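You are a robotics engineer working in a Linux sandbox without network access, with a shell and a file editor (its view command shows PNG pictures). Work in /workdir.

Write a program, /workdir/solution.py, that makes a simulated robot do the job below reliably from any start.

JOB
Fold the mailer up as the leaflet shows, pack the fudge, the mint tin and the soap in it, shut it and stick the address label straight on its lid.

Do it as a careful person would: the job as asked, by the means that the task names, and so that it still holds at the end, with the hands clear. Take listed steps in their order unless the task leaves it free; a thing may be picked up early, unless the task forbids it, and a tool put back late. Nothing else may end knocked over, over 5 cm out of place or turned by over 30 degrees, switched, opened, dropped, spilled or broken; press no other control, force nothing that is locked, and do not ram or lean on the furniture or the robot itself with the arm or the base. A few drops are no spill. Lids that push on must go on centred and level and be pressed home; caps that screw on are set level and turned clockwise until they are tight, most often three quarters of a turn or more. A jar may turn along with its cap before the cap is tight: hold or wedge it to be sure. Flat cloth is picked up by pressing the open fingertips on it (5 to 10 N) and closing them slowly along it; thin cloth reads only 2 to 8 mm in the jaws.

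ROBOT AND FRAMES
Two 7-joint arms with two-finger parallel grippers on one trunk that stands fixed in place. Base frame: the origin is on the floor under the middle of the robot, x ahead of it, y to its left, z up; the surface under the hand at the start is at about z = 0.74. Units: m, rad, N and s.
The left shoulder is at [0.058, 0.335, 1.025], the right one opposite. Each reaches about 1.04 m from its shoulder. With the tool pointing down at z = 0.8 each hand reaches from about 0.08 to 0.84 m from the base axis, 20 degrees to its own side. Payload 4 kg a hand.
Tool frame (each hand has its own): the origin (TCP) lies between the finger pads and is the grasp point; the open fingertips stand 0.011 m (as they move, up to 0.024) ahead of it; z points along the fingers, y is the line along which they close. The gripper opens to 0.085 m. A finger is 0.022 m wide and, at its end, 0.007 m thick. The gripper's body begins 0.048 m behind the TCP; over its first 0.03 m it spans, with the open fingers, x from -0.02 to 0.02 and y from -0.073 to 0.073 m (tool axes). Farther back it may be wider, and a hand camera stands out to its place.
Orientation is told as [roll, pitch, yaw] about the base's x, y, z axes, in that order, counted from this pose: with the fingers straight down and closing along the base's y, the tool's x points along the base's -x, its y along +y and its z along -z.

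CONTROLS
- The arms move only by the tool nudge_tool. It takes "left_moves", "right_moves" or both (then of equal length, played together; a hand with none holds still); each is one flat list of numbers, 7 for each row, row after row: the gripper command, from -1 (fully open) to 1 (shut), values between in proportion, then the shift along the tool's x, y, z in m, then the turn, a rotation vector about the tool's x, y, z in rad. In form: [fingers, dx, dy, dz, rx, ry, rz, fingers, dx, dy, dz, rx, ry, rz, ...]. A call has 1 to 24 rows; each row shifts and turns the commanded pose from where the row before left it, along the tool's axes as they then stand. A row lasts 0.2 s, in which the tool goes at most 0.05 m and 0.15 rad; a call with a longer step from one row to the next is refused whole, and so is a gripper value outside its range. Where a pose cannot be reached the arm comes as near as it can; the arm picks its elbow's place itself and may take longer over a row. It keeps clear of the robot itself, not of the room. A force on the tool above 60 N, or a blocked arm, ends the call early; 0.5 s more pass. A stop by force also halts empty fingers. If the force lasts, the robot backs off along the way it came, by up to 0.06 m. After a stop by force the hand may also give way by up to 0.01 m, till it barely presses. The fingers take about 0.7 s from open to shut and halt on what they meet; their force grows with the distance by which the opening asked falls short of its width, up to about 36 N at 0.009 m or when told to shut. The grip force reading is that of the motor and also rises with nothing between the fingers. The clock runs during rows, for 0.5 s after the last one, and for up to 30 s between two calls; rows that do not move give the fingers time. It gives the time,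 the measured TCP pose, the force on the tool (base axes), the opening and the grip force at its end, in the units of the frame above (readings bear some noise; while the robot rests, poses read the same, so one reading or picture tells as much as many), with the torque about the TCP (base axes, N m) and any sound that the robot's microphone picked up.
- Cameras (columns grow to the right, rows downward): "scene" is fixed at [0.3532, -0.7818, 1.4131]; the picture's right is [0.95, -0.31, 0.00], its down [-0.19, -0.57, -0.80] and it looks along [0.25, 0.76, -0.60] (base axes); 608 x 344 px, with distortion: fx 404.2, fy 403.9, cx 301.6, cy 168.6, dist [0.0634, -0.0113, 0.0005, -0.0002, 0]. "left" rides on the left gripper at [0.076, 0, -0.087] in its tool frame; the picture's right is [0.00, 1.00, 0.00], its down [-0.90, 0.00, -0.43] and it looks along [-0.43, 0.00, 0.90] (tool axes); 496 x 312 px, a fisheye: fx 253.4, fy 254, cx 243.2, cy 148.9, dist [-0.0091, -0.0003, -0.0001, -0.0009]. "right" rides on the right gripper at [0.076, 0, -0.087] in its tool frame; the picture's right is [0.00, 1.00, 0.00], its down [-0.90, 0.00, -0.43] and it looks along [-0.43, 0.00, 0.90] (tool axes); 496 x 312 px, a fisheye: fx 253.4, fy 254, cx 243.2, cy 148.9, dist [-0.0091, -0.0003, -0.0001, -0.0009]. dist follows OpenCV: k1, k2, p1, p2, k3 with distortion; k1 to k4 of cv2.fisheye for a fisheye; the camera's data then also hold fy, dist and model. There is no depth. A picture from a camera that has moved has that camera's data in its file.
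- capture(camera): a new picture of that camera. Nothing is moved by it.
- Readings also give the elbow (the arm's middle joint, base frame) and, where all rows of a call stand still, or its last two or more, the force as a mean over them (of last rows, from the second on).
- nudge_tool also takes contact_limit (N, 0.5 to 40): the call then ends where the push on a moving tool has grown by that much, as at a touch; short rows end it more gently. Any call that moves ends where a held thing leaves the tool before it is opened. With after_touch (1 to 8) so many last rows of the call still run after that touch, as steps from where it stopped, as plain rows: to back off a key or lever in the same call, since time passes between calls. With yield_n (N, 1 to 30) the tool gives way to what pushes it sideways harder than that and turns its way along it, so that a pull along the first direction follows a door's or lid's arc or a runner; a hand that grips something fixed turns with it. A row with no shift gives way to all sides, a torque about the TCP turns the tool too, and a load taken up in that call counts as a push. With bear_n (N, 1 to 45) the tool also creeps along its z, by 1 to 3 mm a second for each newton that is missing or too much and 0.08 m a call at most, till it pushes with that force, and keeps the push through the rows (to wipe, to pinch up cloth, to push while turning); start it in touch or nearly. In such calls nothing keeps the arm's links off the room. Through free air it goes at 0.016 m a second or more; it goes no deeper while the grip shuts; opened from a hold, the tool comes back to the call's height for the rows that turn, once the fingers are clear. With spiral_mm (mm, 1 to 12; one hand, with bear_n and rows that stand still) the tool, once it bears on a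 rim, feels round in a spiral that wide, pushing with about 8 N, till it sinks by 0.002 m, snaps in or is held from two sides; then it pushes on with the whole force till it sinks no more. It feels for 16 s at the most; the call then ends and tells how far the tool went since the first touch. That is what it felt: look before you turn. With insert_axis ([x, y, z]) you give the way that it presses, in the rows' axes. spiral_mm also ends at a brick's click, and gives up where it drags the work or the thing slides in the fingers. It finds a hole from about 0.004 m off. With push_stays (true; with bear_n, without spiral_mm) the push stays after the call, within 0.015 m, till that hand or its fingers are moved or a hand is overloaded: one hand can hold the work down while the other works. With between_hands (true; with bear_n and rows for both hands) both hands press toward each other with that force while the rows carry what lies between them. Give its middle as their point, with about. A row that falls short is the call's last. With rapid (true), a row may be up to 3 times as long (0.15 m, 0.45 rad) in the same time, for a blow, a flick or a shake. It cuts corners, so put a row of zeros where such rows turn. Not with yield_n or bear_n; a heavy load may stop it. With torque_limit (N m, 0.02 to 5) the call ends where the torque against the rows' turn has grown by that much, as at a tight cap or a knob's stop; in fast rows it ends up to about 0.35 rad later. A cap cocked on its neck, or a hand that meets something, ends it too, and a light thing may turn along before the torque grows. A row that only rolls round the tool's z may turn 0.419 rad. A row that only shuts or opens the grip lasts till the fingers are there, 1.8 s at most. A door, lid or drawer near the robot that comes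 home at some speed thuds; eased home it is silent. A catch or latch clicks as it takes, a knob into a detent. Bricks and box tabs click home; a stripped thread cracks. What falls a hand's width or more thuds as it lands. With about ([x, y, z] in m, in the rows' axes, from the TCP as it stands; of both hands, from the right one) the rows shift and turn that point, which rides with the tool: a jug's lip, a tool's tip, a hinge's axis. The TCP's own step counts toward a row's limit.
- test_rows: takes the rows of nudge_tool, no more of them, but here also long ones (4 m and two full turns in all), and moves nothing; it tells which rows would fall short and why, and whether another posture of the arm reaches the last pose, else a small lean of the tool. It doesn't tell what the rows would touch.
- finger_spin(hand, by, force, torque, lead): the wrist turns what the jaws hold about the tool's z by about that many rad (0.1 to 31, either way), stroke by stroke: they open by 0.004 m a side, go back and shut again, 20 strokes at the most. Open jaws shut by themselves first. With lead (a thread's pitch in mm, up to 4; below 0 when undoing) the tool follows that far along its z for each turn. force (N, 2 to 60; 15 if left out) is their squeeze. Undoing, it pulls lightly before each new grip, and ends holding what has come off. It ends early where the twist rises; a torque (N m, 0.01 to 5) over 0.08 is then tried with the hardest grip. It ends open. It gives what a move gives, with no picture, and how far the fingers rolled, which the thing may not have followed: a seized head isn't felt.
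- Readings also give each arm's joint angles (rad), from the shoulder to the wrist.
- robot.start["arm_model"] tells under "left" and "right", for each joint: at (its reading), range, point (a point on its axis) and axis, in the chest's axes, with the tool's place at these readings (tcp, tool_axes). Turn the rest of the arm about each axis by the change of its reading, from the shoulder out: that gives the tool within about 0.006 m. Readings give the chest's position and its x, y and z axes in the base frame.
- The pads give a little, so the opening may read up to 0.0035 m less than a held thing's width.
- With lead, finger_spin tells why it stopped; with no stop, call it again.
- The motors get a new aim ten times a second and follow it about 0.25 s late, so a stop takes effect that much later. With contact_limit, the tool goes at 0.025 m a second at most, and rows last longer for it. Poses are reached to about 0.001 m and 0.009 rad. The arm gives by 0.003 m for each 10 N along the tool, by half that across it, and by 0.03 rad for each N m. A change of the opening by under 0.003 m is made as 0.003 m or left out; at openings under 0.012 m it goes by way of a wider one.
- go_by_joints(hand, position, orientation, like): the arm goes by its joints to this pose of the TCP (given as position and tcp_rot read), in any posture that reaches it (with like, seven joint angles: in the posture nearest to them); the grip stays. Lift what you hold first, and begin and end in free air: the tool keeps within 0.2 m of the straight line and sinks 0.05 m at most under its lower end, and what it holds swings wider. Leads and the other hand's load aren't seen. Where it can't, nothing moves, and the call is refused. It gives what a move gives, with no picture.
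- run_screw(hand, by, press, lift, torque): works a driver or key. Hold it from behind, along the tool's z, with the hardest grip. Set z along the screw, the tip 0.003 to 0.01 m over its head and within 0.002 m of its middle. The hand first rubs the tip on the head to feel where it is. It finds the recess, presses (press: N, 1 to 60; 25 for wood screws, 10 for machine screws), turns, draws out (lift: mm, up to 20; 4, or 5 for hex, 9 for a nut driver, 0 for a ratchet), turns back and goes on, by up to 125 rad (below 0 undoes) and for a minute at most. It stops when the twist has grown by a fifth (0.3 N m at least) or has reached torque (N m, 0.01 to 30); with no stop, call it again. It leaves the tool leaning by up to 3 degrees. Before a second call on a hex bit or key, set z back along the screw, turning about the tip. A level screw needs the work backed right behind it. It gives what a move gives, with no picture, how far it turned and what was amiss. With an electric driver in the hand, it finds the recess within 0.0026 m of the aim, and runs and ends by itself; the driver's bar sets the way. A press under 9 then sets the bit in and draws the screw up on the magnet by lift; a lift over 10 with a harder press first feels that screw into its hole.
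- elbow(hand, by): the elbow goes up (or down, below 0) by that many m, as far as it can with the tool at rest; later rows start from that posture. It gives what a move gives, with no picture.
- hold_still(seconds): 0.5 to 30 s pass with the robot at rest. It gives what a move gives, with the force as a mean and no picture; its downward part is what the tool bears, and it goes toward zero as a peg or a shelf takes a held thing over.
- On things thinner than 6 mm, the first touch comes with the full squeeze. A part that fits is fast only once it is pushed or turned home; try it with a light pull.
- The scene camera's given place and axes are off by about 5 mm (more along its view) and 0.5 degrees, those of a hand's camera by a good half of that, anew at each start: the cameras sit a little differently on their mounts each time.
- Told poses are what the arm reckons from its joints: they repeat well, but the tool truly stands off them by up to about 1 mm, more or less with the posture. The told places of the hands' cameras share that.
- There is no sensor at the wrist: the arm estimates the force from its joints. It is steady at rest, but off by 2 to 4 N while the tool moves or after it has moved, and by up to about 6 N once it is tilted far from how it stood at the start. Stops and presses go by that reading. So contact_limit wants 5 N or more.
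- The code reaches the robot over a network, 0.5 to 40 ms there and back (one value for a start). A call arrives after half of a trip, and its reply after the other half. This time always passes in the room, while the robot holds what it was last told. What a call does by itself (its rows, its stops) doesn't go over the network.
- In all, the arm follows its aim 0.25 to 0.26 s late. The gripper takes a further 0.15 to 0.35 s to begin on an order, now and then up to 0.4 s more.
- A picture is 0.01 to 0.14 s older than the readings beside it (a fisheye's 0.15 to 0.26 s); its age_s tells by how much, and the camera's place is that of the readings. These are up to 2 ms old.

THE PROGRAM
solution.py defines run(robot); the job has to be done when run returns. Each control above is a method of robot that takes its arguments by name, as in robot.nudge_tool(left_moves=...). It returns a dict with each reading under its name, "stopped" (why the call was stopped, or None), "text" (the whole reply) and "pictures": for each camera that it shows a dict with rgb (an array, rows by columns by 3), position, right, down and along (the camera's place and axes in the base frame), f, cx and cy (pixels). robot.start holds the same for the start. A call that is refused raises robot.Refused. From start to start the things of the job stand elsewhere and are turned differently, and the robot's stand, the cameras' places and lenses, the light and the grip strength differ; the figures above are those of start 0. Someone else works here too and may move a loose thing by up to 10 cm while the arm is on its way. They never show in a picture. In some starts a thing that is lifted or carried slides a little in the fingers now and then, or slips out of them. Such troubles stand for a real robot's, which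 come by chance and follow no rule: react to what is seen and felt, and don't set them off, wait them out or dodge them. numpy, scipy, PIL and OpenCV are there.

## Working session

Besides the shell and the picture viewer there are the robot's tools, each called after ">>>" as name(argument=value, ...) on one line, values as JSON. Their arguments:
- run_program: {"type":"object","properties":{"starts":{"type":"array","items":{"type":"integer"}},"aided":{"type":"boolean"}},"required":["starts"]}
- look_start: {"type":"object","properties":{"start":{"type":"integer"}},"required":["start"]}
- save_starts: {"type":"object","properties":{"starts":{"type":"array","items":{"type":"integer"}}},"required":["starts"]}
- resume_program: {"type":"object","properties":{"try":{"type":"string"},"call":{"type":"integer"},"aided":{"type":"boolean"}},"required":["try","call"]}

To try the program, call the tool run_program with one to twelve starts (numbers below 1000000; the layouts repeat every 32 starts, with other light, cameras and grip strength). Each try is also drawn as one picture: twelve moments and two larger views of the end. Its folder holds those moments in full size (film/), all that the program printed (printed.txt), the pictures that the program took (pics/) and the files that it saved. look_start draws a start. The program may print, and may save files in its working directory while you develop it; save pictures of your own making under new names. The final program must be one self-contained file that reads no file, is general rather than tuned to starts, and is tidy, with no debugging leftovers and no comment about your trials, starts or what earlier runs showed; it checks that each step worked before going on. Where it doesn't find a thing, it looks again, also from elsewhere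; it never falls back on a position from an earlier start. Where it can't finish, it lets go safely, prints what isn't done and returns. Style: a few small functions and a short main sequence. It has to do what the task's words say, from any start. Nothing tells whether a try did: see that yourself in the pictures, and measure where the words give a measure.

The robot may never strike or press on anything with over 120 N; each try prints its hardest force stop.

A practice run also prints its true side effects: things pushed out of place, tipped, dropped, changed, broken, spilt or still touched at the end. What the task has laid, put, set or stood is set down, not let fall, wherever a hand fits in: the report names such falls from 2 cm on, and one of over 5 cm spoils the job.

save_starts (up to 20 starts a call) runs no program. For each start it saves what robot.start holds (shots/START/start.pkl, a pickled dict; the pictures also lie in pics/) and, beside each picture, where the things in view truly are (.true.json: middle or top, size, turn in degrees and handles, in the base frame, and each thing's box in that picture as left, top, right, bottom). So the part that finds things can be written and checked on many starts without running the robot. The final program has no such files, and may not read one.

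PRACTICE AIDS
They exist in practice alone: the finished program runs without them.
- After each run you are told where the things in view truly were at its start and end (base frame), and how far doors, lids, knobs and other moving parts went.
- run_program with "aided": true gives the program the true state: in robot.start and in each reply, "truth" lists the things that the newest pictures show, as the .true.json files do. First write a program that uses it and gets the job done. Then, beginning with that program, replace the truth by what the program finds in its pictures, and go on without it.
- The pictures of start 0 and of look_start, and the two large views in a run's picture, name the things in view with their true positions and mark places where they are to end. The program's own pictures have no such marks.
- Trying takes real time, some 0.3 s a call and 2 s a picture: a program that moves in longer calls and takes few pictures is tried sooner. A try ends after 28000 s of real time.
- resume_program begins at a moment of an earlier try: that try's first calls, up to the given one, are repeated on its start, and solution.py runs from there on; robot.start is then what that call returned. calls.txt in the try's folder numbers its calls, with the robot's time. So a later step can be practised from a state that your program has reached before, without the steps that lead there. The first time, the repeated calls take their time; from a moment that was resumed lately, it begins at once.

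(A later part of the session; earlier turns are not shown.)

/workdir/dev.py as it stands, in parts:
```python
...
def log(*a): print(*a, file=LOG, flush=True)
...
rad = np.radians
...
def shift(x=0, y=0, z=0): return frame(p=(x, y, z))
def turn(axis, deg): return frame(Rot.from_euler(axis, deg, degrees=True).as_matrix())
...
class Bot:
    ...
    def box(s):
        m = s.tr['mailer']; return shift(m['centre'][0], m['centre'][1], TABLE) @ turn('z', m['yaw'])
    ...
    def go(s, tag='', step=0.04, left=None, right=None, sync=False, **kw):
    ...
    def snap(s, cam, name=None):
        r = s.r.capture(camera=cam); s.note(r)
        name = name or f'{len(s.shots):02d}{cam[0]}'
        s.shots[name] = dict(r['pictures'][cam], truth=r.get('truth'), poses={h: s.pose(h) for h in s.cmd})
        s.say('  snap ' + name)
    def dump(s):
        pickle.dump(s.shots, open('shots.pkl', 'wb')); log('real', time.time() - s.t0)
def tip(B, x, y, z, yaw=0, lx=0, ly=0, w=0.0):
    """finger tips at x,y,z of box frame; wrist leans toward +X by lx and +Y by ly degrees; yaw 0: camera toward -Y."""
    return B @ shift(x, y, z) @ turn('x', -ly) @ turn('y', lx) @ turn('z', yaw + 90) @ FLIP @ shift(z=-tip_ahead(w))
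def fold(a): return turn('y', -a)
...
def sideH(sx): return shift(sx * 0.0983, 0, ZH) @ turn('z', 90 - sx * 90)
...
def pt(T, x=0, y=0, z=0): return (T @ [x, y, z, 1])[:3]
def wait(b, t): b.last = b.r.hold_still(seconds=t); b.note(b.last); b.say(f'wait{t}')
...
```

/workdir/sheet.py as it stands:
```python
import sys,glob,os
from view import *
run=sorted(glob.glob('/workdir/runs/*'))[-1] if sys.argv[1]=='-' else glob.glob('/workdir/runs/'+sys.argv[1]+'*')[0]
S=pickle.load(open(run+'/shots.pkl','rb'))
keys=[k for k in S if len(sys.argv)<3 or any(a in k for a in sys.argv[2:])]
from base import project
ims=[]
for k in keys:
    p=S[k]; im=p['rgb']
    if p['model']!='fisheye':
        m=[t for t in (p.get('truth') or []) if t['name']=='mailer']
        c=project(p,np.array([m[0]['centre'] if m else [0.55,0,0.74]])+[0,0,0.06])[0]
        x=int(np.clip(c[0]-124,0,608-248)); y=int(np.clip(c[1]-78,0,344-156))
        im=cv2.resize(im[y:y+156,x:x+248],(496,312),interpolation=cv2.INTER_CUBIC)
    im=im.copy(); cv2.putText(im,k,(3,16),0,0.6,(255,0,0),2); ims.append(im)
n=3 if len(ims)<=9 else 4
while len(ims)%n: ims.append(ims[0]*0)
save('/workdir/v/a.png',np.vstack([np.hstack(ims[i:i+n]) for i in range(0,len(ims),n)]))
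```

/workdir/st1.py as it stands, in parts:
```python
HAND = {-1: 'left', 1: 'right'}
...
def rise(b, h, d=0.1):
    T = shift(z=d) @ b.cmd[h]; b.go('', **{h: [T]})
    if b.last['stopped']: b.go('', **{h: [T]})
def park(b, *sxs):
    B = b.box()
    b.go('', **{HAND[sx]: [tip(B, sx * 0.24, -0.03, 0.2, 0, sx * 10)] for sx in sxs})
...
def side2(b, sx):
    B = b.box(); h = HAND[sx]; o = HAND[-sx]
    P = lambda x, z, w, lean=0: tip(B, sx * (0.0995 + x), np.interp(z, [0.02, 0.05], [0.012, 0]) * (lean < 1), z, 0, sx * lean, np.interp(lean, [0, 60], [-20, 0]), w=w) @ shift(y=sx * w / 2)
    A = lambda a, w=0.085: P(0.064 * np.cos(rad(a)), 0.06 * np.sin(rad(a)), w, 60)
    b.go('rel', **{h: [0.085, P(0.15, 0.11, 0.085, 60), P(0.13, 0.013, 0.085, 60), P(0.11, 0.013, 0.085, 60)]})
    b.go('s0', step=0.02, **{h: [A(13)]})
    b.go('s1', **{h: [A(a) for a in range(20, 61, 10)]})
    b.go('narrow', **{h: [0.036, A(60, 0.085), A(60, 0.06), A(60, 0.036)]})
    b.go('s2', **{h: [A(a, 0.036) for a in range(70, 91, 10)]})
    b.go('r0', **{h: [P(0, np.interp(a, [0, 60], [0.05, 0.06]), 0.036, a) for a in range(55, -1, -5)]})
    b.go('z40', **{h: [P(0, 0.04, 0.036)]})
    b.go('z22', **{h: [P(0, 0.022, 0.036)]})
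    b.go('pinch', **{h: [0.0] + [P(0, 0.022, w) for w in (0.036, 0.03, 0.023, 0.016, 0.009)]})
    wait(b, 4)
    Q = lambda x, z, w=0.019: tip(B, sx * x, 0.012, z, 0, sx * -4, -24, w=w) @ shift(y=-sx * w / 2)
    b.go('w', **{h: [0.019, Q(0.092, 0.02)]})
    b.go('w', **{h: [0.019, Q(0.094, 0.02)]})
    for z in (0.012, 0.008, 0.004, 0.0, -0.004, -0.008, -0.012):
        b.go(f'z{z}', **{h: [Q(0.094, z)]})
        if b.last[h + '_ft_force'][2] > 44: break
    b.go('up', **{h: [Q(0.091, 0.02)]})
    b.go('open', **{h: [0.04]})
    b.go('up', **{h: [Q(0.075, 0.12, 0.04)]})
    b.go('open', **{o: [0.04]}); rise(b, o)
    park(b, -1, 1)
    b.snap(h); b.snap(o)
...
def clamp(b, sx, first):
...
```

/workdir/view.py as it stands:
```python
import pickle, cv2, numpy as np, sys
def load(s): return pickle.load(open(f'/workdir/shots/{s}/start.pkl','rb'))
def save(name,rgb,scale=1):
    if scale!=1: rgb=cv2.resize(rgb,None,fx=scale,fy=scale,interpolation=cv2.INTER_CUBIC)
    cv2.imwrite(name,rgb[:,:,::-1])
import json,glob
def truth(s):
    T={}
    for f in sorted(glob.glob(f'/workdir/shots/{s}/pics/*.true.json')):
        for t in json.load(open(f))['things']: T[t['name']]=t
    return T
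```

```bash
cd /workdir && ./lg; python3 sheet.py -
```

```text
  snap 00r t331 | (0.523, 0.008, -94.0, 0) B=91 F=90 Li=87 Lo=90 Lt=92 Lw=-2 Rfe=90
clamp t335 l:e0.3,0.6,0.6 F-1,0,0 w10 | (0.523, 0.009, -94.0, 0) Li=88 Rbe=88
pressed t336 l:e0.6,0.4,4.6 F-0,1,6 w10 | (0.523, 0.008, -94.0, 0)
  snap 01r t336
lifted t343 r:e0.4,-0.4,3.9 F-3,-3,8 w0 | (0.524, 0.011, -94.0, 0) Ri=77 Rt=10
off t344 r:e-0.5,-1.0,0.2 F-0,1,-0 w0 | (0.524, 0.009, -94.0, 0) Ri=36 Rt=4
up t347 r:e-0.2,-0.3,1.5 F0,-3,-0 w0 Ri=74 Ro=5 Rt=14
over t349 r:e0.6,-0.2,1.6 F1,-2,5 w0 Ri=154 Ro=-0
wait8 t358
back t360 r:e0.1,-0.9,1.1 F1,-1,-1 w0 | (0.524, 0.008, -94.0, 0) Ri=92 Rt=5
pre t362 r:e-0.1,-0.1,0.3 F-1,0,0 w50
grip t363 r:e-0.3,-0.4,0.1 F0,-0,1 w3 Ri=86 Rt=4
o48 t366 r:e0.2,-0.2,0.7 F-2,-2,-1 w3 | (0.524, 0.009, -94.0, 0) Ri=59 Ro=47
open t368 r:e0.1,-0.2,0.7 F-1,-0,-1 w45 | (0.524, 0.008, -94.0, 0) Ri=80 Ro=19 Rt=5
out t369 r:e-0.4,-0.0,0.4 F-0,-1,-1 w45
rel t373 r:e0.4,-0.2,-0.1 F1,-1,-0 w85
s0 t374 r:e0.1,0.1,0.2 F1,-2,-0 w85 Ri=92 Ro=20
s1 t375 r:e1.3,-0.5,0.9 F1,-4,-1 w85 | (0.524, 0.008, -94.0, 1) Ro=55
narrow t378 r:e0.2,-0.5,0.8 F2,-2,-1 w36 | (0.524, 0.008, -94.0, 0) Ro=57
s2 t379 r:e0.8,-0.6,0.6 F2,-4,0 w36 Rbe=89 Ro=88
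r0 t382 r:e1.2,-1.1,0.8 F-0,-1,1 w36 Ri=125 Rt=8
z40 t382 r:e0.8,-0.4,0.5 F-1,-2,2 w36 Ri=132 Ro=89
z22 t383 r:e0.3,-0.7,0.9 F-3,-1,3 w36 Ri=140 Ro=90 Rt=11
pinch t386 r:e0.3,-0.4,-0.1 F-1,1,-1 w10 | (0.524, 0.007, -94.0, 0) Ri=124 Rt=56
wait4 t390 | (0.524, 0.008, -94.0, 0) Ri=120 Rt=59
w t392 r:e-0.3,2.6,1.2 F-2,4,1 w20 | (0.524, 0.007, -94.0, 0) Ri=124 Rt=51
w t393 r:e0.5,2.7,0.4 F-1,4,0 w20 | (0.524, 0.006, -94.0, 0) Ri=124 Rt=54
z0.012 t393 r:e0.7,2.4,2.7 F-1,3,2 w20 Rt=55
z0.008 t394 r:e0.6,2.2,4.7 F-2,3,7 w20 Ri=122 Rt=56
z0.004 t395 r:e0.8,2.2,8.4 F-2,1,13 w20 Ri=119 Rt=59
z0.0 t396 r:e0.6,2.8,11.1 F-5,-0,20 w20 Ri=109 Rt=69
z-0.004 t396 r:e0.6,3.1,14.9 F-6,-1,26 w19
z-0.008 t397 r:e0.6,3.4,18.7 F-8,-3,35 w19
z-0.012 t398 r:e0.6,3.7,22.5 F-10,-4,42 w19
up t399 r:e0.6,-0.3,1.4 F-2,2,-2 w20 | (0.523, 0.007, -94.0, 1) Ri=121 Rt=57
open t400 r:e0.7,-0.3,1.6 F-2,1,-2 w40 | (0.523, 0.007, -94.0, 0) Ri=119 Rt=48
up t402 r:e0.7,-0.8,1.2 F-1,-0,0 w40 Rbe=88 Ri=85 Rt=32
open t403 l:e0.4,0.5,0.8 F-0,-1,1 w40 | (0.523, 0.008, -94.0, 0) Lt=91
  snap 02r t407 Ro=52
  snap 03l t407
real 114.62460255622864
```

```bash
cd /workdir && grep -n "39[0-2]\.[0-9] s" runs/039_start15/calls.txt; cat > e8.py <<'E'
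def tabs(b, s):
    O, T, I = [b.tr[f'mailer {s} {k}']['now'] for k in ('outer wall', 'wall top', 'inner wall')]
    p = pt(sideH(1) @ fold(O) @ shift(0.069) @ fold(T) @ shift(0.0069) @ fold(I), 0.0678) * 1000
    log(f'      O{O} T{T} I{I} tab {p[0]:.1f} {p[2]:.1f}')
def run(robot):
    b = Bot(robot); b.snap('scene'); sx = 1; h = 'right'; o = 'left'; b.w[h] = b.w[o] = 0
    B = b.box()
    Q = lambda x, z, w=0.019, lean=-4: tip(B, sx * x, 0.012, z, 0, sx * lean, -24, w=w) @ shift(y=-sx * w / 2)
    tabs(b, h)
    b.go('w', **{h: [0.019, Q(0.092, 0.02)]}); tabs(b, h)
    for x in (0.094, 0.096, 0.098):
        b.go(f'x{x}', **{h: [Q(x, 0.02)]}); tabs(b, h)
    for z in (0.012, 0.008, 0.006, 0.004, 0.002, 0.0, -0.002, -0.004, -0.008):
        b.go(f'z{z}', **{h: [Q(0.098, z)]}); tabs(b, h)
    b.go('up', **{h: [Q(0.091, 0.02)]}); tabs(b, h)
    b.go('open', **{h: [0.04]})
    b.go('up', **{h: [Q(0.075, 0.12, 0.04)]}); tabs(b, h)
    b.go('open', **{o: [0.04]}); rise(b, o)
    park(b, -1, 1)
    b.snap(h); b.snap(o)
    b.dump()
E
./mk st1.py e8.py
```

```text
193:193 390.3 s hold_still
194:194 391.7 s nudge_tool
195:195 392.6 s nudge_tool
```

>>> resume_program(try="039_start15", call=193, aided=true)

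```text
start 15: the program ran to its end; ended at 408 s after 22 calls; force stops 0; side effects: none; picture: runs/040_start15/film.png
truly, at the start (base frame, m): mailer middle [0.496, 0.001, 0.741], turned -93.0 degrees; fudge middle [0.788, 0.176, 0.748], turned -34.0 degrees; mailer inside top [0.5, 0.0, 0.743], turned -93.0 degrees; mint tin middle [0.607, 0.335, 0.748], turned -76.0 degrees; soap middle [0.72, 0.339, 0.748], turned -93.0 degrees; address label middle [0.537, -0.445, 0.816], turned -80.0 degrees; mailer left inner wall middle [0.507, 0.209, 0.741], turned to 0.0 degrees (shut 90.0, open 0.0); mailer left wall top middle [0.505, 0.171, 0.741], turned to 0.0 degrees (shut 90.0, open 0.0); mailer left outer wall middle [0.503, 0.133, 0.741], turned to -0.0 degrees (shut 90.0, open 0.0); mailer left back ear middle [0.594, 0.117, 0.741], turned to 0.0 degrees (shut 90.0, open 0.0); mailer left front ear middle [0.41, 0.126, 0.741], turned to -0.0 degrees (shut 90.0, open 0.0); mailer right front ear middle [0.398, -0.116, 0.741], turned to -0.0 degrees (shut 90.0, open 0.0); mailer right outer wall middle [0.49, -0.132, 0.741], turned to -0.0 degrees (shut 90.0, open 0.0); mailer right wall top middle [0.488, -0.17, 0.741], turned to 0.0 degrees (shut 90.0, open 0.0); mailer right inner wall middle [0.486, -0.207, 0.741], turned to 0.0 degrees (shut 90.0, open 0.0); mailer left lid wing middle [0.687, 0.104, 0.741], turned to 0.0 degrees (shut 90.0, open 0.0)
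truly, at the end (base frame, m): mailer middle [0.523, 0.008, 0.741], turned -94.0 degrees; fudge middle [0.788, 0.176, 0.748], turned -34.0 degrees; mailer inside top [0.527, 0.007, 0.743], turned -94.0 degrees; mint tin middle [0.607, 0.335, 0.748], turned -76.0 degrees; soap middle [0.72, 0.339, 0.748], turned -93.0 degrees; address label middle [0.537, -0.445, 0.816], turned -80.0 degrees; mailer right lid wing middle [0.572, -0.109, 0.868], turned to 0.0 degrees (shut 90.0, open 0.0); mailer left lid wing middle [0.59, 0.116, 0.868], turned to -1.4 degrees (shut 90.0, open 0.0); mailer left wall top middle [0.53, 0.103, 0.81], turned to 90.6 degrees (shut 90.0, open 0.0); mailer right wall top middle [0.515, -0.087, 0.811], turned to 88.6 degrees (shut 90.0, open 0.0); mailer left outer wall middle [0.53, 0.106, 0.776], turned to 89.6 degrees (shut 90.0, open 0.0); mailer right outer wall middle [0.515, -0.091, 0.776], turned to 89.6 degrees (shut 90.0, open 0.0); mailer left inner wall middle [0.53, 0.099, 0.776], turned to 88.8 degrees (shut 90.0, open 0.0); mailer right inner wall middle [0.516, -0.083, 0.777], turned to 90.8 degrees (shut 90.0, open 0.0); mailer tuck flap middle [0.579, 0.003, 0.956], turned to -0.0 degrees (shut 90.0, open 0.0); mailer lid middle [0.58, 0.003, 0.868], turned to -0.1 degrees (shut 90.0, open 0.0)
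truly, parts that move: mailer left inner wall turns from 90 (shut) to 0 (open) degrees: 0 at the start, 0 to 88.8 on the way, 88.8 at the end; mailer left wall top turns from 90 (shut) to 0 (open) degrees: 0 at the start, 0 to 92.2 on the way, 90.6 at the end; mailer left outer wall turns from 90 (shut) to 0 (open) degrees: -0 at the start, -0 to 90.3 on the way, 89.6 at the end; mailer left back ear turns from 90 (shut) to 0 (open) degrees: 0 at the start, 0 to 0 on the way, 0 at the end; mailer left front ear turns from 90 (shut) to 0 (open) degrees: -0 at the start, -0 to -0 on the way, -0 at the end; mailer right front ear turns from 90 (shut) to 0 (open) degrees: -0 at the start, -0 to 90.2 on the way, 89.5 at the end; mailer right outer wall turns from 90 (shut) to 0 (open) degrees: -0 at the start, -0 to 90.5 on the way, 89.6 at the end; mailer right wall top turns from 90 (shut) to 0 (open) degrees: 0 at the start, 0 to 90 on the way, 88.6 at the end
```

```bash
cd /workdir && ./lg
```

```text
  snap 00s t390 | (0.524, 0.008, -94.0, 0) Li=89 Lo=90 Lt=92 Lw=-1 Rbe=90 Rfe=90 Ri=120 Ro=90 Rt=59
      O90.4 T59.4 I120.2 tab 91.9 5.9
w t392 r:e-0.1,1.9,0.6 F-2,5,0 w20 | (0.523, 0.006, -94.0, 0) Ri=125 Rt=51
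      O90.5 T50.9 I124.6 tab 87.6 6.9
x0.094 t392 r:e-0.2,2.3,0.6 F-1,5,-1 w20 Rt=53
      O90.5 T53.1 I123.8 tab 89.1 6.6
x0.096 t393 r:e-0.2,2.7,0.7 F-1,6,-1 w20 | (0.523, 0.005, -94.0, 0) Ri=123 Rt=55
      O90.5 T55.0 I123.1 tab 90.4 6.4
x0.098 t394 r:e-0.2,3.3,0.7 F-1,8,-2 w21 Rt=57
      O90.5 T56.7 I122.3 tab 91.3 6.2
z0.012 t395 r:e0.4,3.2,2.7 F-1,4,4 w20 Ri=122 Rt=58
      O90.4 T57.8 I121.6 tab 91.7 6.1
z0.008 t395 r:e0.8,3.0,4.7 F-2,4,8 w20 Rt=59
      O90.4 T58.8 I120.7 tab 91.8 6.0
z0.006 t396 r:e0.8,3.1,6.5 F-3,4,10 w20 Ri=120
      O90.4 T59.5 I120.1 tab 91.8 5.9
z0.004 t397 r:e0.8,3.1,8.3 F-4,3,14 w20 Rt=60
      O90.4 T60.4 I119.2 tab 91.8 5.8
z0.002 t398 r:e0.6,3.4,8.9 F-5,3,16 w20 Ri=106 Rt=74
      O89.9 T73.6 I106.5 tab 91.8 4.4
   >> heard: click, click
z0.0 t398 r:e0.7,3.5,10.1 F-4,2,18 w20 F=90 Ri=100 Rt=81
      O89.7 T80.8 I99.5 tab 91.9 3.6
z-0.002 t399 r:e0.7,3.6,11.9 F-6,1,23 w20
      O89.8 T80.8 I99.5 tab 91.9 3.6
z-0.004 t400 r:e0.7,3.7,13.6 F-6,1,24 w19 Ri=97 Rt=84
      O89.7 T83.5 I96.9 tab 91.9 3.3
z-0.008 t400 r:e1.0,4.2,16.8 F-7,-0,31 w19 Ri=90 Rt=90
      O90.1 T90.0 I90.4 tab 91.9 2.4
up t401 r:e-0.0,-0.5,0.3 F-1,-0,-2 w20 | (0.523, 0.007, -94.0, 0) Rt=89
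      O89.6 T88.7 I90.8 tab 90.8 2.7
open t402 r:e-0.0,-0.5,0.3 F-1,-1,-2 w40
up t403 r:e-0.0,-0.5,0.7 F-2,0,-2 w40
      O89.6 T88.6 I90.8 tab 90.7 2.7
open t405 l:e-0.2,0.6,-2.4 F-0,-1,1 w40 | (0.523, 0.008, -94.0, 0) Lt=91
  snap 01r t408
  snap 02l t408
real 26.622454404830933
```

```bash
cd /workdir
python3 - <<'E'
s=open('/workdir/st1.py').read()
s=s.replace("b.go('w', **{h: [0.019, Q(0.094, 0.02)]})","b.go('w', **{h: [0.019, Q(0.1, 0.02)]})").replace("b.go(f'z{z}', **{h: [Q(0.094, z)]})","b.go(f'z{z}', **{h: [Q(0.1, z)]})")
s+='''def unclamp(b, sx):
    h = HAND[sx]; b.go('', **{h: [0.04]}); b.go('', **{h: [b.cmd[h] @ shift(z=-0.09)]})
def flap(b):
    clamp(b, -1, False); B = b.box()
    def G(a, back=0.0):
        r = 0.025 + back
        return tip(B, 0.035, 0.059 - r * np.sin(rad(a)), 0.185 + r * np.cos(rad(a)), -90, 0, -a) @ turn('z', 180)
    b.go('', right=[0.05, shift(z=0.12) @ b.cmd['right'], tip(B, 0.18, 0, 0.32, -135), G(0, 0.07), G(0)])
    b.go('grip', right=[0.0])
    b.go('f40', right=[G(a) for a in range(5, 41, 5)])
    b.go('f75', right=[G(a) for a in range(45, 76, 5)])
    wait(b, 3)
    b.go('back', right=[G(a) for a in range(70, 39, -10)])
    b.go('open', right=[0.05])
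    b.go('out', right=[G(40, 0.07), tip(B, 0.2, -0.05, 0.28, -200), tip(B, 0.24, -0.05, 0.25, -100)]); park(b, 1); b.snap('right')
def wing(b, sx, to=150):
    B = b.box(); h = HAND[sx]
    def Q(a, r=0.045, out=0.0):
        x = 0.087 + r * np.cos(rad(a)) + 0.009 * np.sin(rad(a)); y = 0.059 - r * np.sin(rad(a)) + 0.011 * np.cos(rad(a))
        az = -sx * np.interp(a, [0, 150], [-5, 40])
        return B @ shift(sx * x, y, 0.125) @ turn('z', az) @ tip(np.eye(4), 0, 0, 0, 0, sx * 60) @ shift(z=-out)
    b.go('', **{h: [0.0, Q(-30, out=0.08)]})
    b.go('w30', **{h: [Q(-30), Q(-30)] + [Q(a) for a in range(-20, 31, 10)]})
    b.go('w60', **{h: [Q(a) for a in range(40, 61, 10)]})
    b.go('w90', **{h: [Q(a) for a in range(70, 91, 10)]})
    b.go('w150', **{h: [Q(a) for a in range(100, to + 1, 10)]})
    wait(b, 8)
    b.go('rel', **{h: [Q(a) for a in range(130, 69, -20)] + [Q(70, out=0.1)]})
    park(b, sx); b.snap(h)
'''
open('/workdir/st1.py','w').write(s)
open('/workdir/e8.py','w').write('''def run(robot):
    b = Bot(robot); b.snap('right')
    flap(b); wing(b, 1); unclamp(b, -1); park(b, -1); clamp(b, 1, False); wing(b, -1); unclamp(b, 1); park(b, 1); b.snap('right'); b.snap('scene')
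    b.dump()
''')
E
./mk st1.py e8.py; python3 mock.py 0.523 0.008 -94; tail -1 runs/040_start15/calls.txt
```

```text
'f75' flap:302 run:323  HANDS 13 body-box
'back' flap:304 run:323  HANDS 13 body-box
time 83.80000000000028
215 408.3 s capture
```

```bash
cd /workdir && sed -i 's/return tip(B, 0.035, 0.059 - r/return tip(B, 0.055, 0.059 - r/' st1.py; ./mk st1.py e8.py; python3 mock.py 0.523 0.008 -94
```

```text
time 83.80000000000028
```

>>> resume_program(try="040_start15", call=215, aided=true)

```text
start 15: the program ran to its end; ended at 505 s after 45 calls; force stops 0; side effects: none; picture: runs/041_start15/film.png
truly, at the start (base frame, m): mailer middle [0.496, 0.001, 0.741], turned -93.0 degrees; fudge middle [0.788, 0.176, 0.748], turned -34.0 degrees; mailer inside top [0.5, 0.0, 0.743], turned -93.0 degrees; mint tin middle [0.607, 0.335, 0.748], turned -76.0 degrees; soap middle [0.72, 0.339, 0.748], turned -93.0 degrees; address label middle [0.537, -0.445, 0.816], turned -80.0 degrees; mailer left inner wall middle [0.507, 0.209, 0.741], turned to 0.0 degrees (shut 90.0, open 0.0); mailer left wall top middle [0.505, 0.171, 0.741], turned to 0.0 degrees (shut 90.0, open 0.0); mailer left outer wall middle [0.503, 0.133, 0.741], turned to -0.0 degrees (shut 90.0, open 0.0); mailer left back ear middle [0.594, 0.117, 0.741], turned to 0.0 degrees (shut 90.0, open 0.0); mailer left front ear middle [0.41, 0.126, 0.741], turned to -0.0 degrees (shut 90.0, open 0.0); mailer right front ear middle [0.398, -0.116, 0.741], turned to -0.0 degrees (shut 90.0, open 0.0); mailer right outer wall middle [0.49, -0.132, 0.741], turned to -0.0 degrees (shut 90.0, open 0.0); mailer right wall top middle [0.488, -0.17, 0.741], turned to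 0.0 degrees (shut 90.0, open 0.0); mailer right inner wall middle [0.486, -0.207, 0.741], turned to 0.0 degrees (shut 90.0, open 0.0); mailer left lid wing middle [0.687, 0.104, 0.741], turned to 0.0 degrees (shut 90.0, open 0.0)
truly, at the end (base frame, m): mailer middle [0.553, 0.006, 0.741], turned -95.0 degrees; fudge middle [0.788, 0.176, 0.748], turned -34.0 degrees; mailer inside top [0.557, 0.005, 0.743], turned -95.0 degrees; mint tin middle [0.607, 0.335, 0.748], turned -76.0 degrees; soap middle [0.72, 0.339, 0.748], turned -93.0 degrees; address label middle [0.537, -0.445, 0.816], turned -80.0 degrees; mailer right lid wing middle [0.58, -0.088, 0.869], turned to 79.9 degrees (shut 90.0, open 0.0); mailer left lid wing middle [0.594, 0.091, 0.868], turned to 86.6 degrees (shut 90.0, open 0.0); mailer left wall top middle [0.561, 0.101, 0.811], turned to 89.0 degrees (shut 90.0, open 0.0); mailer right wall top middle [0.546, -0.089, 0.811], turned to 86.3 degrees (shut 90.0, open 0.0); mailer left outer wall middle [0.561, 0.104, 0.776], turned to 89.6 degrees (shut 90.0, open 0.0); mailer right outer wall middle [0.545, -0.093, 0.776], turned to 89.6 degrees (shut 90.0, open 0.0); mailer left inner wall middle [0.561, 0.097, 0.777], turned to 90.4 degrees (shut 90.0, open 0.0); mailer right inner wall middle [0.546, -0.085, 0.777], turned to 93.1 degrees (shut 90.0, open 0.0); mailer tuck flap middle [0.6, 0.002, 0.953], turned to 26.6 degrees (shut 90.0, open 0.0); mailer lid middle [0.613, 0.001, 0.868], turned to -1.1 degrees (shut 90.0, open 0.0)
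truly, parts that move: mailer left inner wall turns from 90 (shut) to 0 (open) degrees: 0 at the start, 0 to 90.4 on the way, 90.4 at the end; mailer left wall top turns from 90 (shut) to 0 (open) degrees: 0 at the start, 0 to 91.8 on the way, 89 at the end; mailer left outer wall turns from 90 (shut) to 0 (open) degrees: -0 at the start, -0 to 90.3 on the way, 89.6 at the end; mailer left back ear turns from 90 (shut) to 0 (open) degrees: 0 at the start, 0 to 89.6 on the way, 89.5 at the end; mailer left front ear turns from 90 (shut) to 0 (open) degrees: -0 at the start, -0 to 89.6 on the way, 89.5 at the end; mailer right front ear turns from 90 (shut) to 0 (open) degrees: -0 at the start, -0 to 90.2 on the way, 89.5 at the end; mailer right outer wall turns from 90 (shut) to 0 (open) degrees: -0 at the start, -0 to 90.5 on the way, 89.6 at the end; mailer right wall top turns from 90 (shut) to 0 (open) degrees: 0 at the start, 0 to 90 on the way, 86.3 at the end
```

```bash
cd /workdir && ./lg; python3 sheet.py -
```

```text
  snap 00r t408 | (0.523, 0.008, -94.0, 0) Li=89 Lo=90 Lt=91 Lw=-1 Ri=91 Ro=90 Rt=89
clamp t413 l:e-0.4,0.8,0.2 F-1,-1,0 w10 | (0.523, 0.009, -94.0, 0) B=91 F=90 Li=90
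pressed t414 l:e-0.3,0.6,4.1 F-3,0,8 w10
grip t425 r:e-0.6,-0.6,-1.5 F-1,-0,0 w3 | (0.524, 0.008, -94.0, 0)
f40 t427 r:e-1.6,-0.5,-0.2 F-2,-1,3 w3 | (0.525, 0.008, -94.0, 0) Lid=3 T=36
   >> right hand out of reach, approached as far as the arm can: row 4 (row 4: the arm would meet the robot's body; short by 0.004 m and 0.087 rad)
f75 t429 r:e7.3,-0.7,16.3 F-3,-2,4 w3 B=90 T=51
wait3 t432
   >> right hand out of reach, approached as far as the arm can: row 1 (row 1: the arm would meet the robot's body; short by 0.005 m and 0.105 rad)
back t433 r:e-8.5,0.5,-8.7 F-4,-1,4 w3
open t435 r:e-0.3,-0.3,0.4 F-2,-0,0 w50 | (0.524, 0.008, -94.0, 0) Lid=2 T=28
out t441 r:e-1.1,0.0,-0.9 F0,1,0 w50
  snap 01r t444
w30 t450 r:e0.8,-1.7,-1.2 F3,-2,-0 w0 | (0.521, 0.009, -96.0, 0) B=91 Rw=14
w60 t451 r:e1.0,-1.3,-1.3 F3,-4,0 w0 | (0.521, 0.009, -96.0, 1) Rw=44
w90 t452 r:e0.6,-1.9,-1.9 F2,-4,-1 w0 | (0.521, 0.009, -95.0, 1) Rw=83
w150 t454 r:e0.2,-1.6,-1.4 F-2,-4,-1 w0 | (0.525, 0.009, -94.0, 1) Lid=-1 Rw=139
wait8 t462 Rw=137
rel t464 r:e-0.0,-0.7,-0.6 F0,0,-1 w0 | (0.524, 0.009, -94.0, 0) B=90 Rw=80
  snap 02r t466
clamp t475 r:e1.4,-0.4,-0.0 F-2,0,2 w10 | (0.553, 0.007, -94.0, 0) B=91 Lid=13 Lt=89 Ri=93 Rt=88
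pressed t476 r:e1.3,-0.6,4.0 F-4,0,9 w10 | (0.553, 0.006, -94.0, 0)
w30 t482 l:e0.6,0.8,-0.1 F3,1,-2 w0 | (0.552, 0.007, -94.0, 0) Lw=10
w60 t484 l:e0.0,1.4,-0.8 F3,3,-3 w0 | (0.551, 0.007, -93.0, 1) Lw=42
w90 t485 l:e-1.1,0.9,-0.8 F2,4,-2 w0 | (0.552, 0.006, -93.0, 1) Lw=83
w150 t487 l:e-0.4,1.6,-0.5 F-2,4,0 w0 | (0.556, 0.005, -95.0, 1) Lw=155
wait8 t495 | (0.556, 0.005, -95.0, 0) F=89 Lid=-2 Lw=135
rel t498 l:e-0.2,0.9,-0.4 F0,2,-2 w0 | (0.555, 0.005, -94.0, 0) Lw=87
  snap 03l t500 | (0.554, 0.005, -94.0, 0)
  snap 04r t505 | (0.553, 0.006, -95.0, 0) Rt=86
  snap 05s t505
real 146.43990278244019
```

View /workdir/v/a.png

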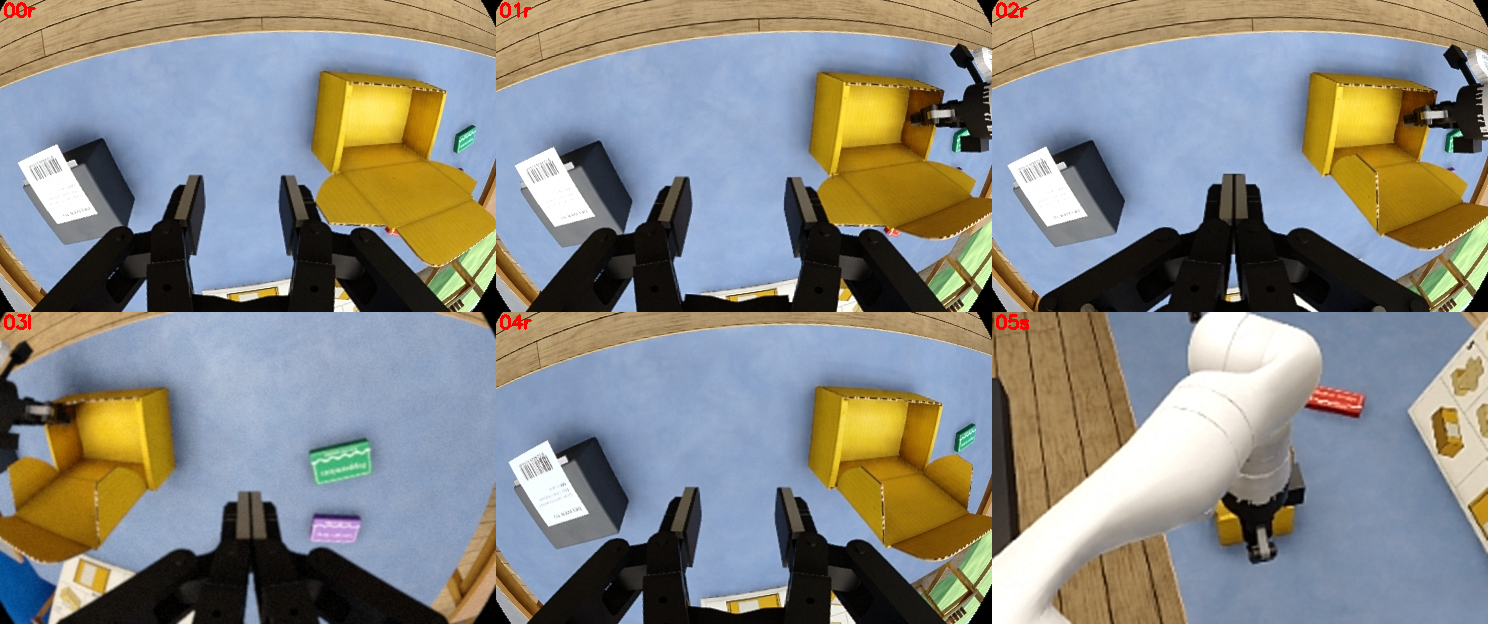

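```bash
cd /workdir && cat >> st1.py <<'E'
def ridge(b, sx):
    B = b.box(); h = HAND[sx]
    b.go('', **{h: [0.06] + [tip(B, sx * 0.24, -0.03, 0.2, -sx * a, sx * 10) for a in (90, 180, 270)]})
    Q = lambda z, x=0.1: tip(B, sx * x, -0.005, z, sx * 90, sx * 30, w=0.06)
    b.go('', **{h: [Q(0.12, 0.125), Q(0.08)]})
    b.go('ridge', step=0.005, **{h: [Q(0.058)]})
def shut(b, sx):
    B = b.box(); h = HAND[sx]; w = 0.045
    def V(L, T, r):
        be = rad(L + T - 90)
        y = 0.059 - 0.1147 * np.sin(rad(L)) - r * np.cos(be) - 0.00125 * np.sin(be); z = 0.07025 + 0.1147 * np.cos(rad(L)) - r * np.sin(be) + 0.00125 * np.cos(be)
        return tip(B, sx * 0.015, y + w / 2 + (0.0075 if be < 0 else 0), z, -sx * 90, w=w)
    def W(L):
        T = min(120, 180 - L); be = rad(L + T - 90)
        return V(L, T, (w - 0.00125 * np.sin(be) - 0.00125 / max(np.cos(rad(L)), 0.2)) / (np.cos(be) + np.sin(be) * np.tan(rad(L))))
    b.go('', **{h: [w, shift(z=0.1) @ b.cmd[h], shift(z=0.06) @ V(-5, 0, 0.045), V(0, -10, 0.045)]})
    b.go('t60', **{h: [V(0, a, 0.045) for a in range(0, 61, 10)]})
    b.go('t120', **{h: [V(0, a, 0.04) for a in range(70, 101, 10)] + [W(0)]})
    b.snap(HAND[-sx])
    for a in (20, 40, 60, 70, 80): b.go(f'L{a}', **{h: [W(k) for k in (a - 7, a - 3, a)]})
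    b.snap(HAND[-sx])
    b.go('L89', **{h: [W(85), W(89)]})
    b.go('press', **{h: [shift(z=-0.003) @ W(89)]})
    wait(b, 8)
    b.go('open', **{h: [0.055]}); rise(b, h); b.snap(h); b.snap(HAND[-sx]); wait(b, 5)
E
cat > e8.py <<'E'
def run(robot):
    b = Bot(robot); b.snap('right')
    ridge(b, 1); shut(b, -1); rise(b, 'right'); b.snap('right'); b.snap('scene')
    b.dump()
E
./mk st1.py e8.py; python3 mock.py 0.553 0.006 -95; tail -1 runs/041_start15/calls.txt
```

```text
'' shut:336 run:348  REACH left -27
't60' shut:337 run:348  REACH left 9
time 41.899999999999984
260 504.8 s capture
```

```bash
cd /workdir && sed -i 's/shift(z=0.1) @ b.cmd\[h\], shift(z=0.06) @ V(-5, 0, 0.045), V(0, -10, 0.045)/shift(z=0.07) @ b.cmd[h], shift(z=0.028) @ V(0, 10, 0.045), V(0, 10, 0.045)/; s/for a in range(0, 61, 10)\]})/for a in range(10, 61, 10)]})/' st1.py; ./mk st1.py e8.py; python3 mock.py 0.553 0.006 -95
```

```text
'' shut:336 run:348  REACH left 5
't60' shut:337 run:348  REACH left 16
time 41.29999999999998
```

>>> resume_program(try="041_start15", call=260, aided=true)

```text
start 15: the program ran to its end; ended at 555 s after 27 calls; force stops 0; side effects: post box flap is still touched; picture: runs/042_start15/film.png
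truly, at the start (base frame, m): mailer middle [0.496, 0.001, 0.741], turned -93.0 degrees; fudge middle [0.788, 0.176, 0.748], turned -34.0 degrees; mailer inside top [0.5, 0.0, 0.743], turned -93.0 degrees; mint tin middle [0.607, 0.335, 0.748], turned -76.0 degrees; soap middle [0.72, 0.339, 0.748], turned -93.0 degrees; address label middle [0.537, -0.445, 0.816], turned -80.0 degrees; mailer left inner wall middle [0.507, 0.209, 0.741], turned to 0.0 degrees (shut 90.0, open 0.0); mailer left wall top middle [0.505, 0.171, 0.741], turned to 0.0 degrees (shut 90.0, open 0.0); mailer left outer wall middle [0.503, 0.133, 0.741], turned to -0.0 degrees (shut 90.0, open 0.0); mailer left back ear middle [0.594, 0.117, 0.741], turned to 0.0 degrees (shut 90.0, open 0.0); mailer left front ear middle [0.41, 0.126, 0.741], turned to -0.0 degrees (shut 90.0, open 0.0); mailer right front ear middle [0.398, -0.116, 0.741], turned to -0.0 degrees (shut 90.0, open 0.0); mailer right outer wall middle [0.49, -0.132, 0.741], turned to -0.0 degrees (shut 90.0, open 0.0); mailer right wall top middle [0.488, -0.17, 0.741], turned to 0.0 degrees (shut 90.0, open 0.0); mailer right inner wall middle [0.486, -0.207, 0.741], turned to 0.0 degrees (shut 90.0, open 0.0); mailer left lid wing middle [0.687, 0.104, 0.741], turned to 0.0 degrees (shut 90.0, open 0.0)
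truly, at the end (base frame, m): mailer middle [0.518, 0.017, 0.741], turned -91.0 degrees; fudge middle [0.788, 0.176, 0.748], turned -34.0 degrees; mint tin middle [0.607, 0.335, 0.748], turned -76.0 degrees; soap middle [0.72, 0.339, 0.748], turned -93.0 degrees; address label middle [0.537, -0.445, 0.816], turned -80.0 degrees; mailer tuck flap middle [0.505, 0.017, 0.912], turned to 79.5 degrees (shut 90.0, open 0.0); mailer right lid wing middle [0.531, -0.074, 0.855], turned to 80.0 degrees (shut 90.0, open 0.0); mailer lid middle [0.556, 0.017, 0.864], turned to 20.5 degrees (shut 90.0, open 0.0); mailer left lid wing middle [0.533, 0.106, 0.855], turned to 86.7 degrees (shut 90.0, open 0.0); mailer right wall top middle [0.517, -0.078, 0.81], turned to 93.5 degrees (shut 90.0, open 0.0); mailer right outer wall middle [0.517, -0.081, 0.776], turned to 89.6 degrees (shut 90.0, open 0.0); mailer back wall middle [0.577, 0.017, 0.776], turned to 90.6 degrees (shut 90.0, open 0.0); mailer front wall middle [0.459, 0.018, 0.776], turned to 89.5 degrees (shut 90.0, open 0.0); mailer left inner wall middle [0.519, 0.109, 0.777], turned to 90.5 degrees (shut 90.0, open 0.0); label feeder middle [0.57, -0.439, 0.777], turned -80.0 degrees
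truly, parts that move: mailer left inner wall turns from 90 (shut) to 0 (open) degrees: 0 at the start, 0 to 90.5 on the way, 90.5 at the end; mailer left wall top turns from 90 (shut) to 0 (open) degrees: 0 at the start, 0 to 90.6 on the way, 88.9 at the end; mailer left outer wall turns from 90 (shut) to 0 (open) degrees: -0 at the start, -0 to 90.3 on the way, 89.6 at the end; mailer left back ear turns from 90 (shut) to 0 (open) degrees: 0 at the start, 0 to 0 on the way, 0 at the end; mailer left front ear turns from 90 (shut) to 0 (open) degrees: -0 at the start, -0 to -0 on the way, -0 at the end; mailer right front ear turns from 90 (shut) to 0 (open) degrees: -0 at the start, -0 to -0 on the way, -0 at the end; mailer right outer wall turns from 90 (shut) to 0 (open) degrees: -0 at the start, -0 to 90.3 on the way, 89.6 at the end; mailer right wall top turns from 90 (shut) to 0 (open) degrees: 0 at the start, 0 to 94.7 on the way, 93.5 at the end
```

```bash
cd /workdir && ./lg; python3 sheet.py -
```

```text
  snap 00r t505 | (0.553, 0.006, -95.0, 0) Li=90 Lid=-1 Lo=90 Lt=89 Lw=87 Ri=93 Ro=90 Rt=86 Rw=80 T=27
ridge t518 r:e1.2,-0.6,10.0 F-2,-2,21 w62 | (0.554, 0.007, -94.0, 0) B=90 F=89
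t60 t525 l:e-1.2,0.3,0.3 F2,-1,2 w46 Lid=8 T=30
t120 t527 l:e-0.9,-0.1,4.9 F-0,-2,9 w50 Lid=20 Ri=86 Rt=94 Rw=82 T=36
  snap 01r t527
L20 t529 l:e1.4,1.1,3.5 F4,1,8 w54 | (0.548, 0.01, -90.0, 0) T=72
   >> stopped in row 3 (right hand): the held thing left the tool; the commanded pose is now the measured one
L40 t531 l:e2.4,1.0,6.3 F0,-1,5 w72 | (0.545, 0.012, -89.0, 0) T=79
L60 t532 l:e9.6,0.7,13.8 F10,1,23 w74 | (0.537, 0.013, -87.0, 0) T=106
L70 t533 l:e2.9,0.7,8.3 F1,3,16 w76 | (0.523, 0.014, -86.0, 0) Lid=25 Rw=83 T=142
L80 t534 l:e3.9,-0.4,16.3 F-3,5,30 w75 Lid=28 Rw=86 T=138
  snap 02r t534
L89 t535 l:e9.9,-0.9,29.6 F-1,8,46 w58 Lid=27 T=133
press t536 l:e11.0,-1.1,32.9 F-2,10,52 w56 T=135
wait8 t544 | (0.523, 0.014, -87.0, 0)
open t546 l:e3.9,-2.3,16.5 F-4,3,30 w68 B=89 Lid=48 Lw=88 Rw=89 T=131
   >> stopped in row 3 (left hand): the held thing left the tool; the commanded pose is now the measured one
  snap 03l t548 | (0.518, 0.017, -91.0, 0) B=91 Lid=20 Rw=80 T=79
  snap 04r t548
wait5 t553
  snap 05r t555 Lw=87
  snap 06s t555
real 63.0181303024292
```

View /workdir/v/a.png

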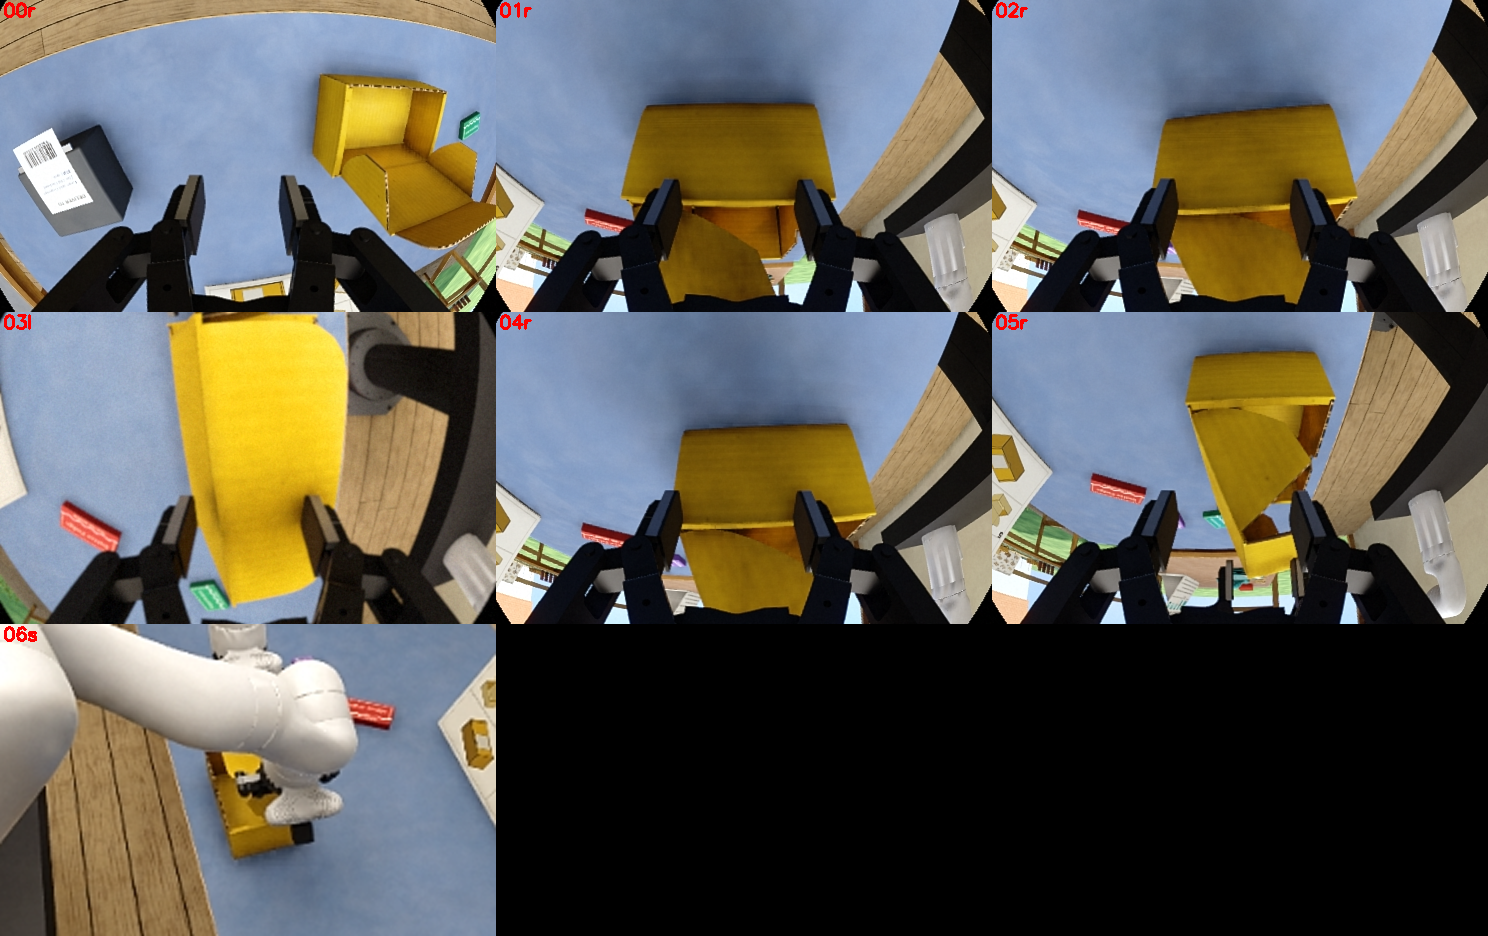

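```bash
cd /workdir && python3 - <<'E'
s=open('/workdir/st1.py').read()
i=s.index('def flap'); j=s.index('def wing')
s=s[:i]+'''def flap(b):
    B = b.box()
    def G(a, back=0.0):
        return B @ shift(0, 0.059, 0.185) @ turn('x', a) @ tip(np.eye(4), -0.05, 0, 0.026, 90, -68) @ shift(z=-back)
    b.go('', left=[0.04, tip(B, -0.24, 0, 0.24, 90, -30), G(0, 0.08), G(0)])
    b.go('grip', left=[0.0])
    b.go('f40', left=[G(a) for a in range(8, 41, 8)])
    b.go('f120', left=[G(a) for a in range(48, 121, 8)])
    wait(b, 8)
    b.go('back', left=[G(a) for a in range(112, 71, -8)])
    b.go('open', left=[0.04])
    b.go('out', left=[G(72, 0.12), G(0, 0.12), tip(B, -0.24, 0, 0.24, 90, -30)]); park(b, -1); b.snap('left')
def holdfront(b, sx):
    B = b.box(); h = HAND[sx]
    Q = lambda z: tip(B, sx * 0.04, -0.059, z, -sx * 90, sx * 25)
    b.go('', **{h: [0.04, Q(0.035) @ shift(z=-0.1), Q(0.035)]})
    b.go('clamp', **{h: [0.0]})
    b.go('pressed', step=0.005, **{h: [Q(0.031)]})
'''+s[j:]
s=s.replace("def wing(b, sx, to=150)","def wing(b, sx, to=170)")
s=s.replace("shift(z=0.028) @ V(0, 10, 0.045), V(0, 10, 0.045)","shift(z=0.028) @ V(0, 60, 0.04), V(0, 60, 0.04)").replace("    b.go('t60', **{h: [V(0, a, 0.045) for a in range(10, 61, 10)]})\n","").replace("T = min(120, 180 - L)","T = min(116, 180 - L)")
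open('/workdir/st1.py','w').write(s)
open('/workdir/e8.py','w').write('''def run(robot):
    b = Bot(robot); b.snap('right')
    clamp(b, 1, False); flap(b); wing(b, -1); unclamp(b, 1); park(b, 1); holdfront(b, -1); wing(b, 1); unclamp(b, -1); park(b, -1); b.snap('left')
    ridge(b, 1); shut(b, -1); rise(b, 'right'); b.snap('right'); b.snap('scene')
    b.dump()
''')
E
./mk st1.py e8.py; python3 mock.py 0.523 0.008 -94
```

```text
time 124.8000000000006
```

>>> resume_program(try="040_start15", call=215, aided=true)

```text
start 15: the program ran to its end; ended at 558 s after 67 calls; force stops 0; side effects: none; picture: runs/043_start15/film.png
truly, at the start (base frame, m): mailer middle [0.496, 0.001, 0.741], turned -93.0 degrees; fudge middle [0.788, 0.176, 0.748], turned -34.0 degrees; mailer inside top [0.5, 0.0, 0.743], turned -93.0 degrees; mint tin middle [0.607, 0.335, 0.748], turned -76.0 degrees; soap middle [0.72, 0.339, 0.748], turned -93.0 degrees; address label middle [0.537, -0.445, 0.816], turned -80.0 degrees; mailer left inner wall middle [0.507, 0.209, 0.741], turned to 0.0 degrees (shut 90.0, open 0.0); mailer left wall top middle [0.505, 0.171, 0.741], turned to 0.0 degrees (shut 90.0, open 0.0); mailer left outer wall middle [0.503, 0.133, 0.741], turned to -0.0 degrees (shut 90.0, open 0.0); mailer left back ear middle [0.594, 0.117, 0.741], turned to 0.0 degrees (shut 90.0, open 0.0); mailer left front ear middle [0.41, 0.126, 0.741], turned to -0.0 degrees (shut 90.0, open 0.0); mailer right front ear middle [0.398, -0.116, 0.741], turned to -0.0 degrees (shut 90.0, open 0.0); mailer right outer wall middle [0.49, -0.132, 0.741], turned to -0.0 degrees (shut 90.0, open 0.0); mailer right wall top middle [0.488, -0.17, 0.741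], turned to 0.0 degrees (shut 90.0, open 0.0); mailer right inner wall middle [0.486, -0.207, 0.741], turned to 0.0 degrees (shut 90.0, open 0.0); mailer left lid wing middle [0.687, 0.104, 0.741], turned to 0.0 degrees (shut 90.0, open 0.0)
truly, at the end (base frame, m): mailer middle [0.526, 0.012, 0.741], turned -96.0 degrees; fudge middle [0.788, 0.176, 0.748], turned -34.0 degrees; mint tin middle [0.607, 0.335, 0.748], turned -76.0 degrees; soap middle [0.72, 0.339, 0.748], turned -93.0 degrees; address label middle [0.537, -0.445, 0.816], turned -80.0 degrees; mailer tuck flap middle [0.469, 0.017, 0.882], turned to 54.9 degrees (shut 90.0, open 0.0); mailer right lid wing middle [0.515, -0.074, 0.831], turned to 90.7 degrees (shut 90.0, open 0.0); mailer lid middle [0.541, 0.01, 0.849], turned to 46.3 degrees (shut 90.0, open 0.0); mailer right wall top middle [0.516, -0.083, 0.811], turned to 86.8 degrees (shut 90.0, open 0.0); mailer right outer wall middle [0.516, -0.086, 0.776], turned to 89.6 degrees (shut 90.0, open 0.0); mailer front wall middle [0.467, 0.017, 0.776], turned to 90.0 degrees (shut 90.0, open 0.0); mailer left inner wall middle [0.535, 0.103, 0.777], turned to 89.1 degrees (shut 90.0, open 0.0); mailer back wall middle [0.584, 0.006, 0.776], turned to 91.0 degrees (shut 90.0, open 0.0); label feeder middle [0.57, -0.439, 0.777], turned -80.0 degrees
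truly, parts that move: mailer left inner wall turns from 90 (shut) to 0 (open) degrees: 0 at the start, 0 to 89.1 on the way, 89.1 at the end; mailer left wall top turns from 90 (shut) to 0 (open) degrees: 0 at the start, 0 to 90.6 on the way, 90.3 at the end; mailer left outer wall turns from 90 (shut) to 0 (open) degrees: -0 at the start, -0 to 89.6 on the way, 89.6 at the end; mailer left back ear turns from 90 (shut) to 0 (open) degrees: 0 at the start, 0 to 0 on the way, 0 at the end; mailer left front ear turns from 90 (shut) to 0 (open) degrees: -0 at the start, -0 to 89.5 on the way, 89.5 at the end; mailer right front ear turns from 90 (shut) to 0 (open) degrees: -0 at the start, -0 to 90 on the way, 90 at the end; mailer right outer wall turns from 90 (shut) to 0 (open) degrees: -0 at the start, -0 to 90.3 on the way, 89.6 at the end; mailer right wall top turns from 90 (shut) to 0 (open) degrees: 0 at the start, 0 to 88.6 on the way, 86.8 at the end
```

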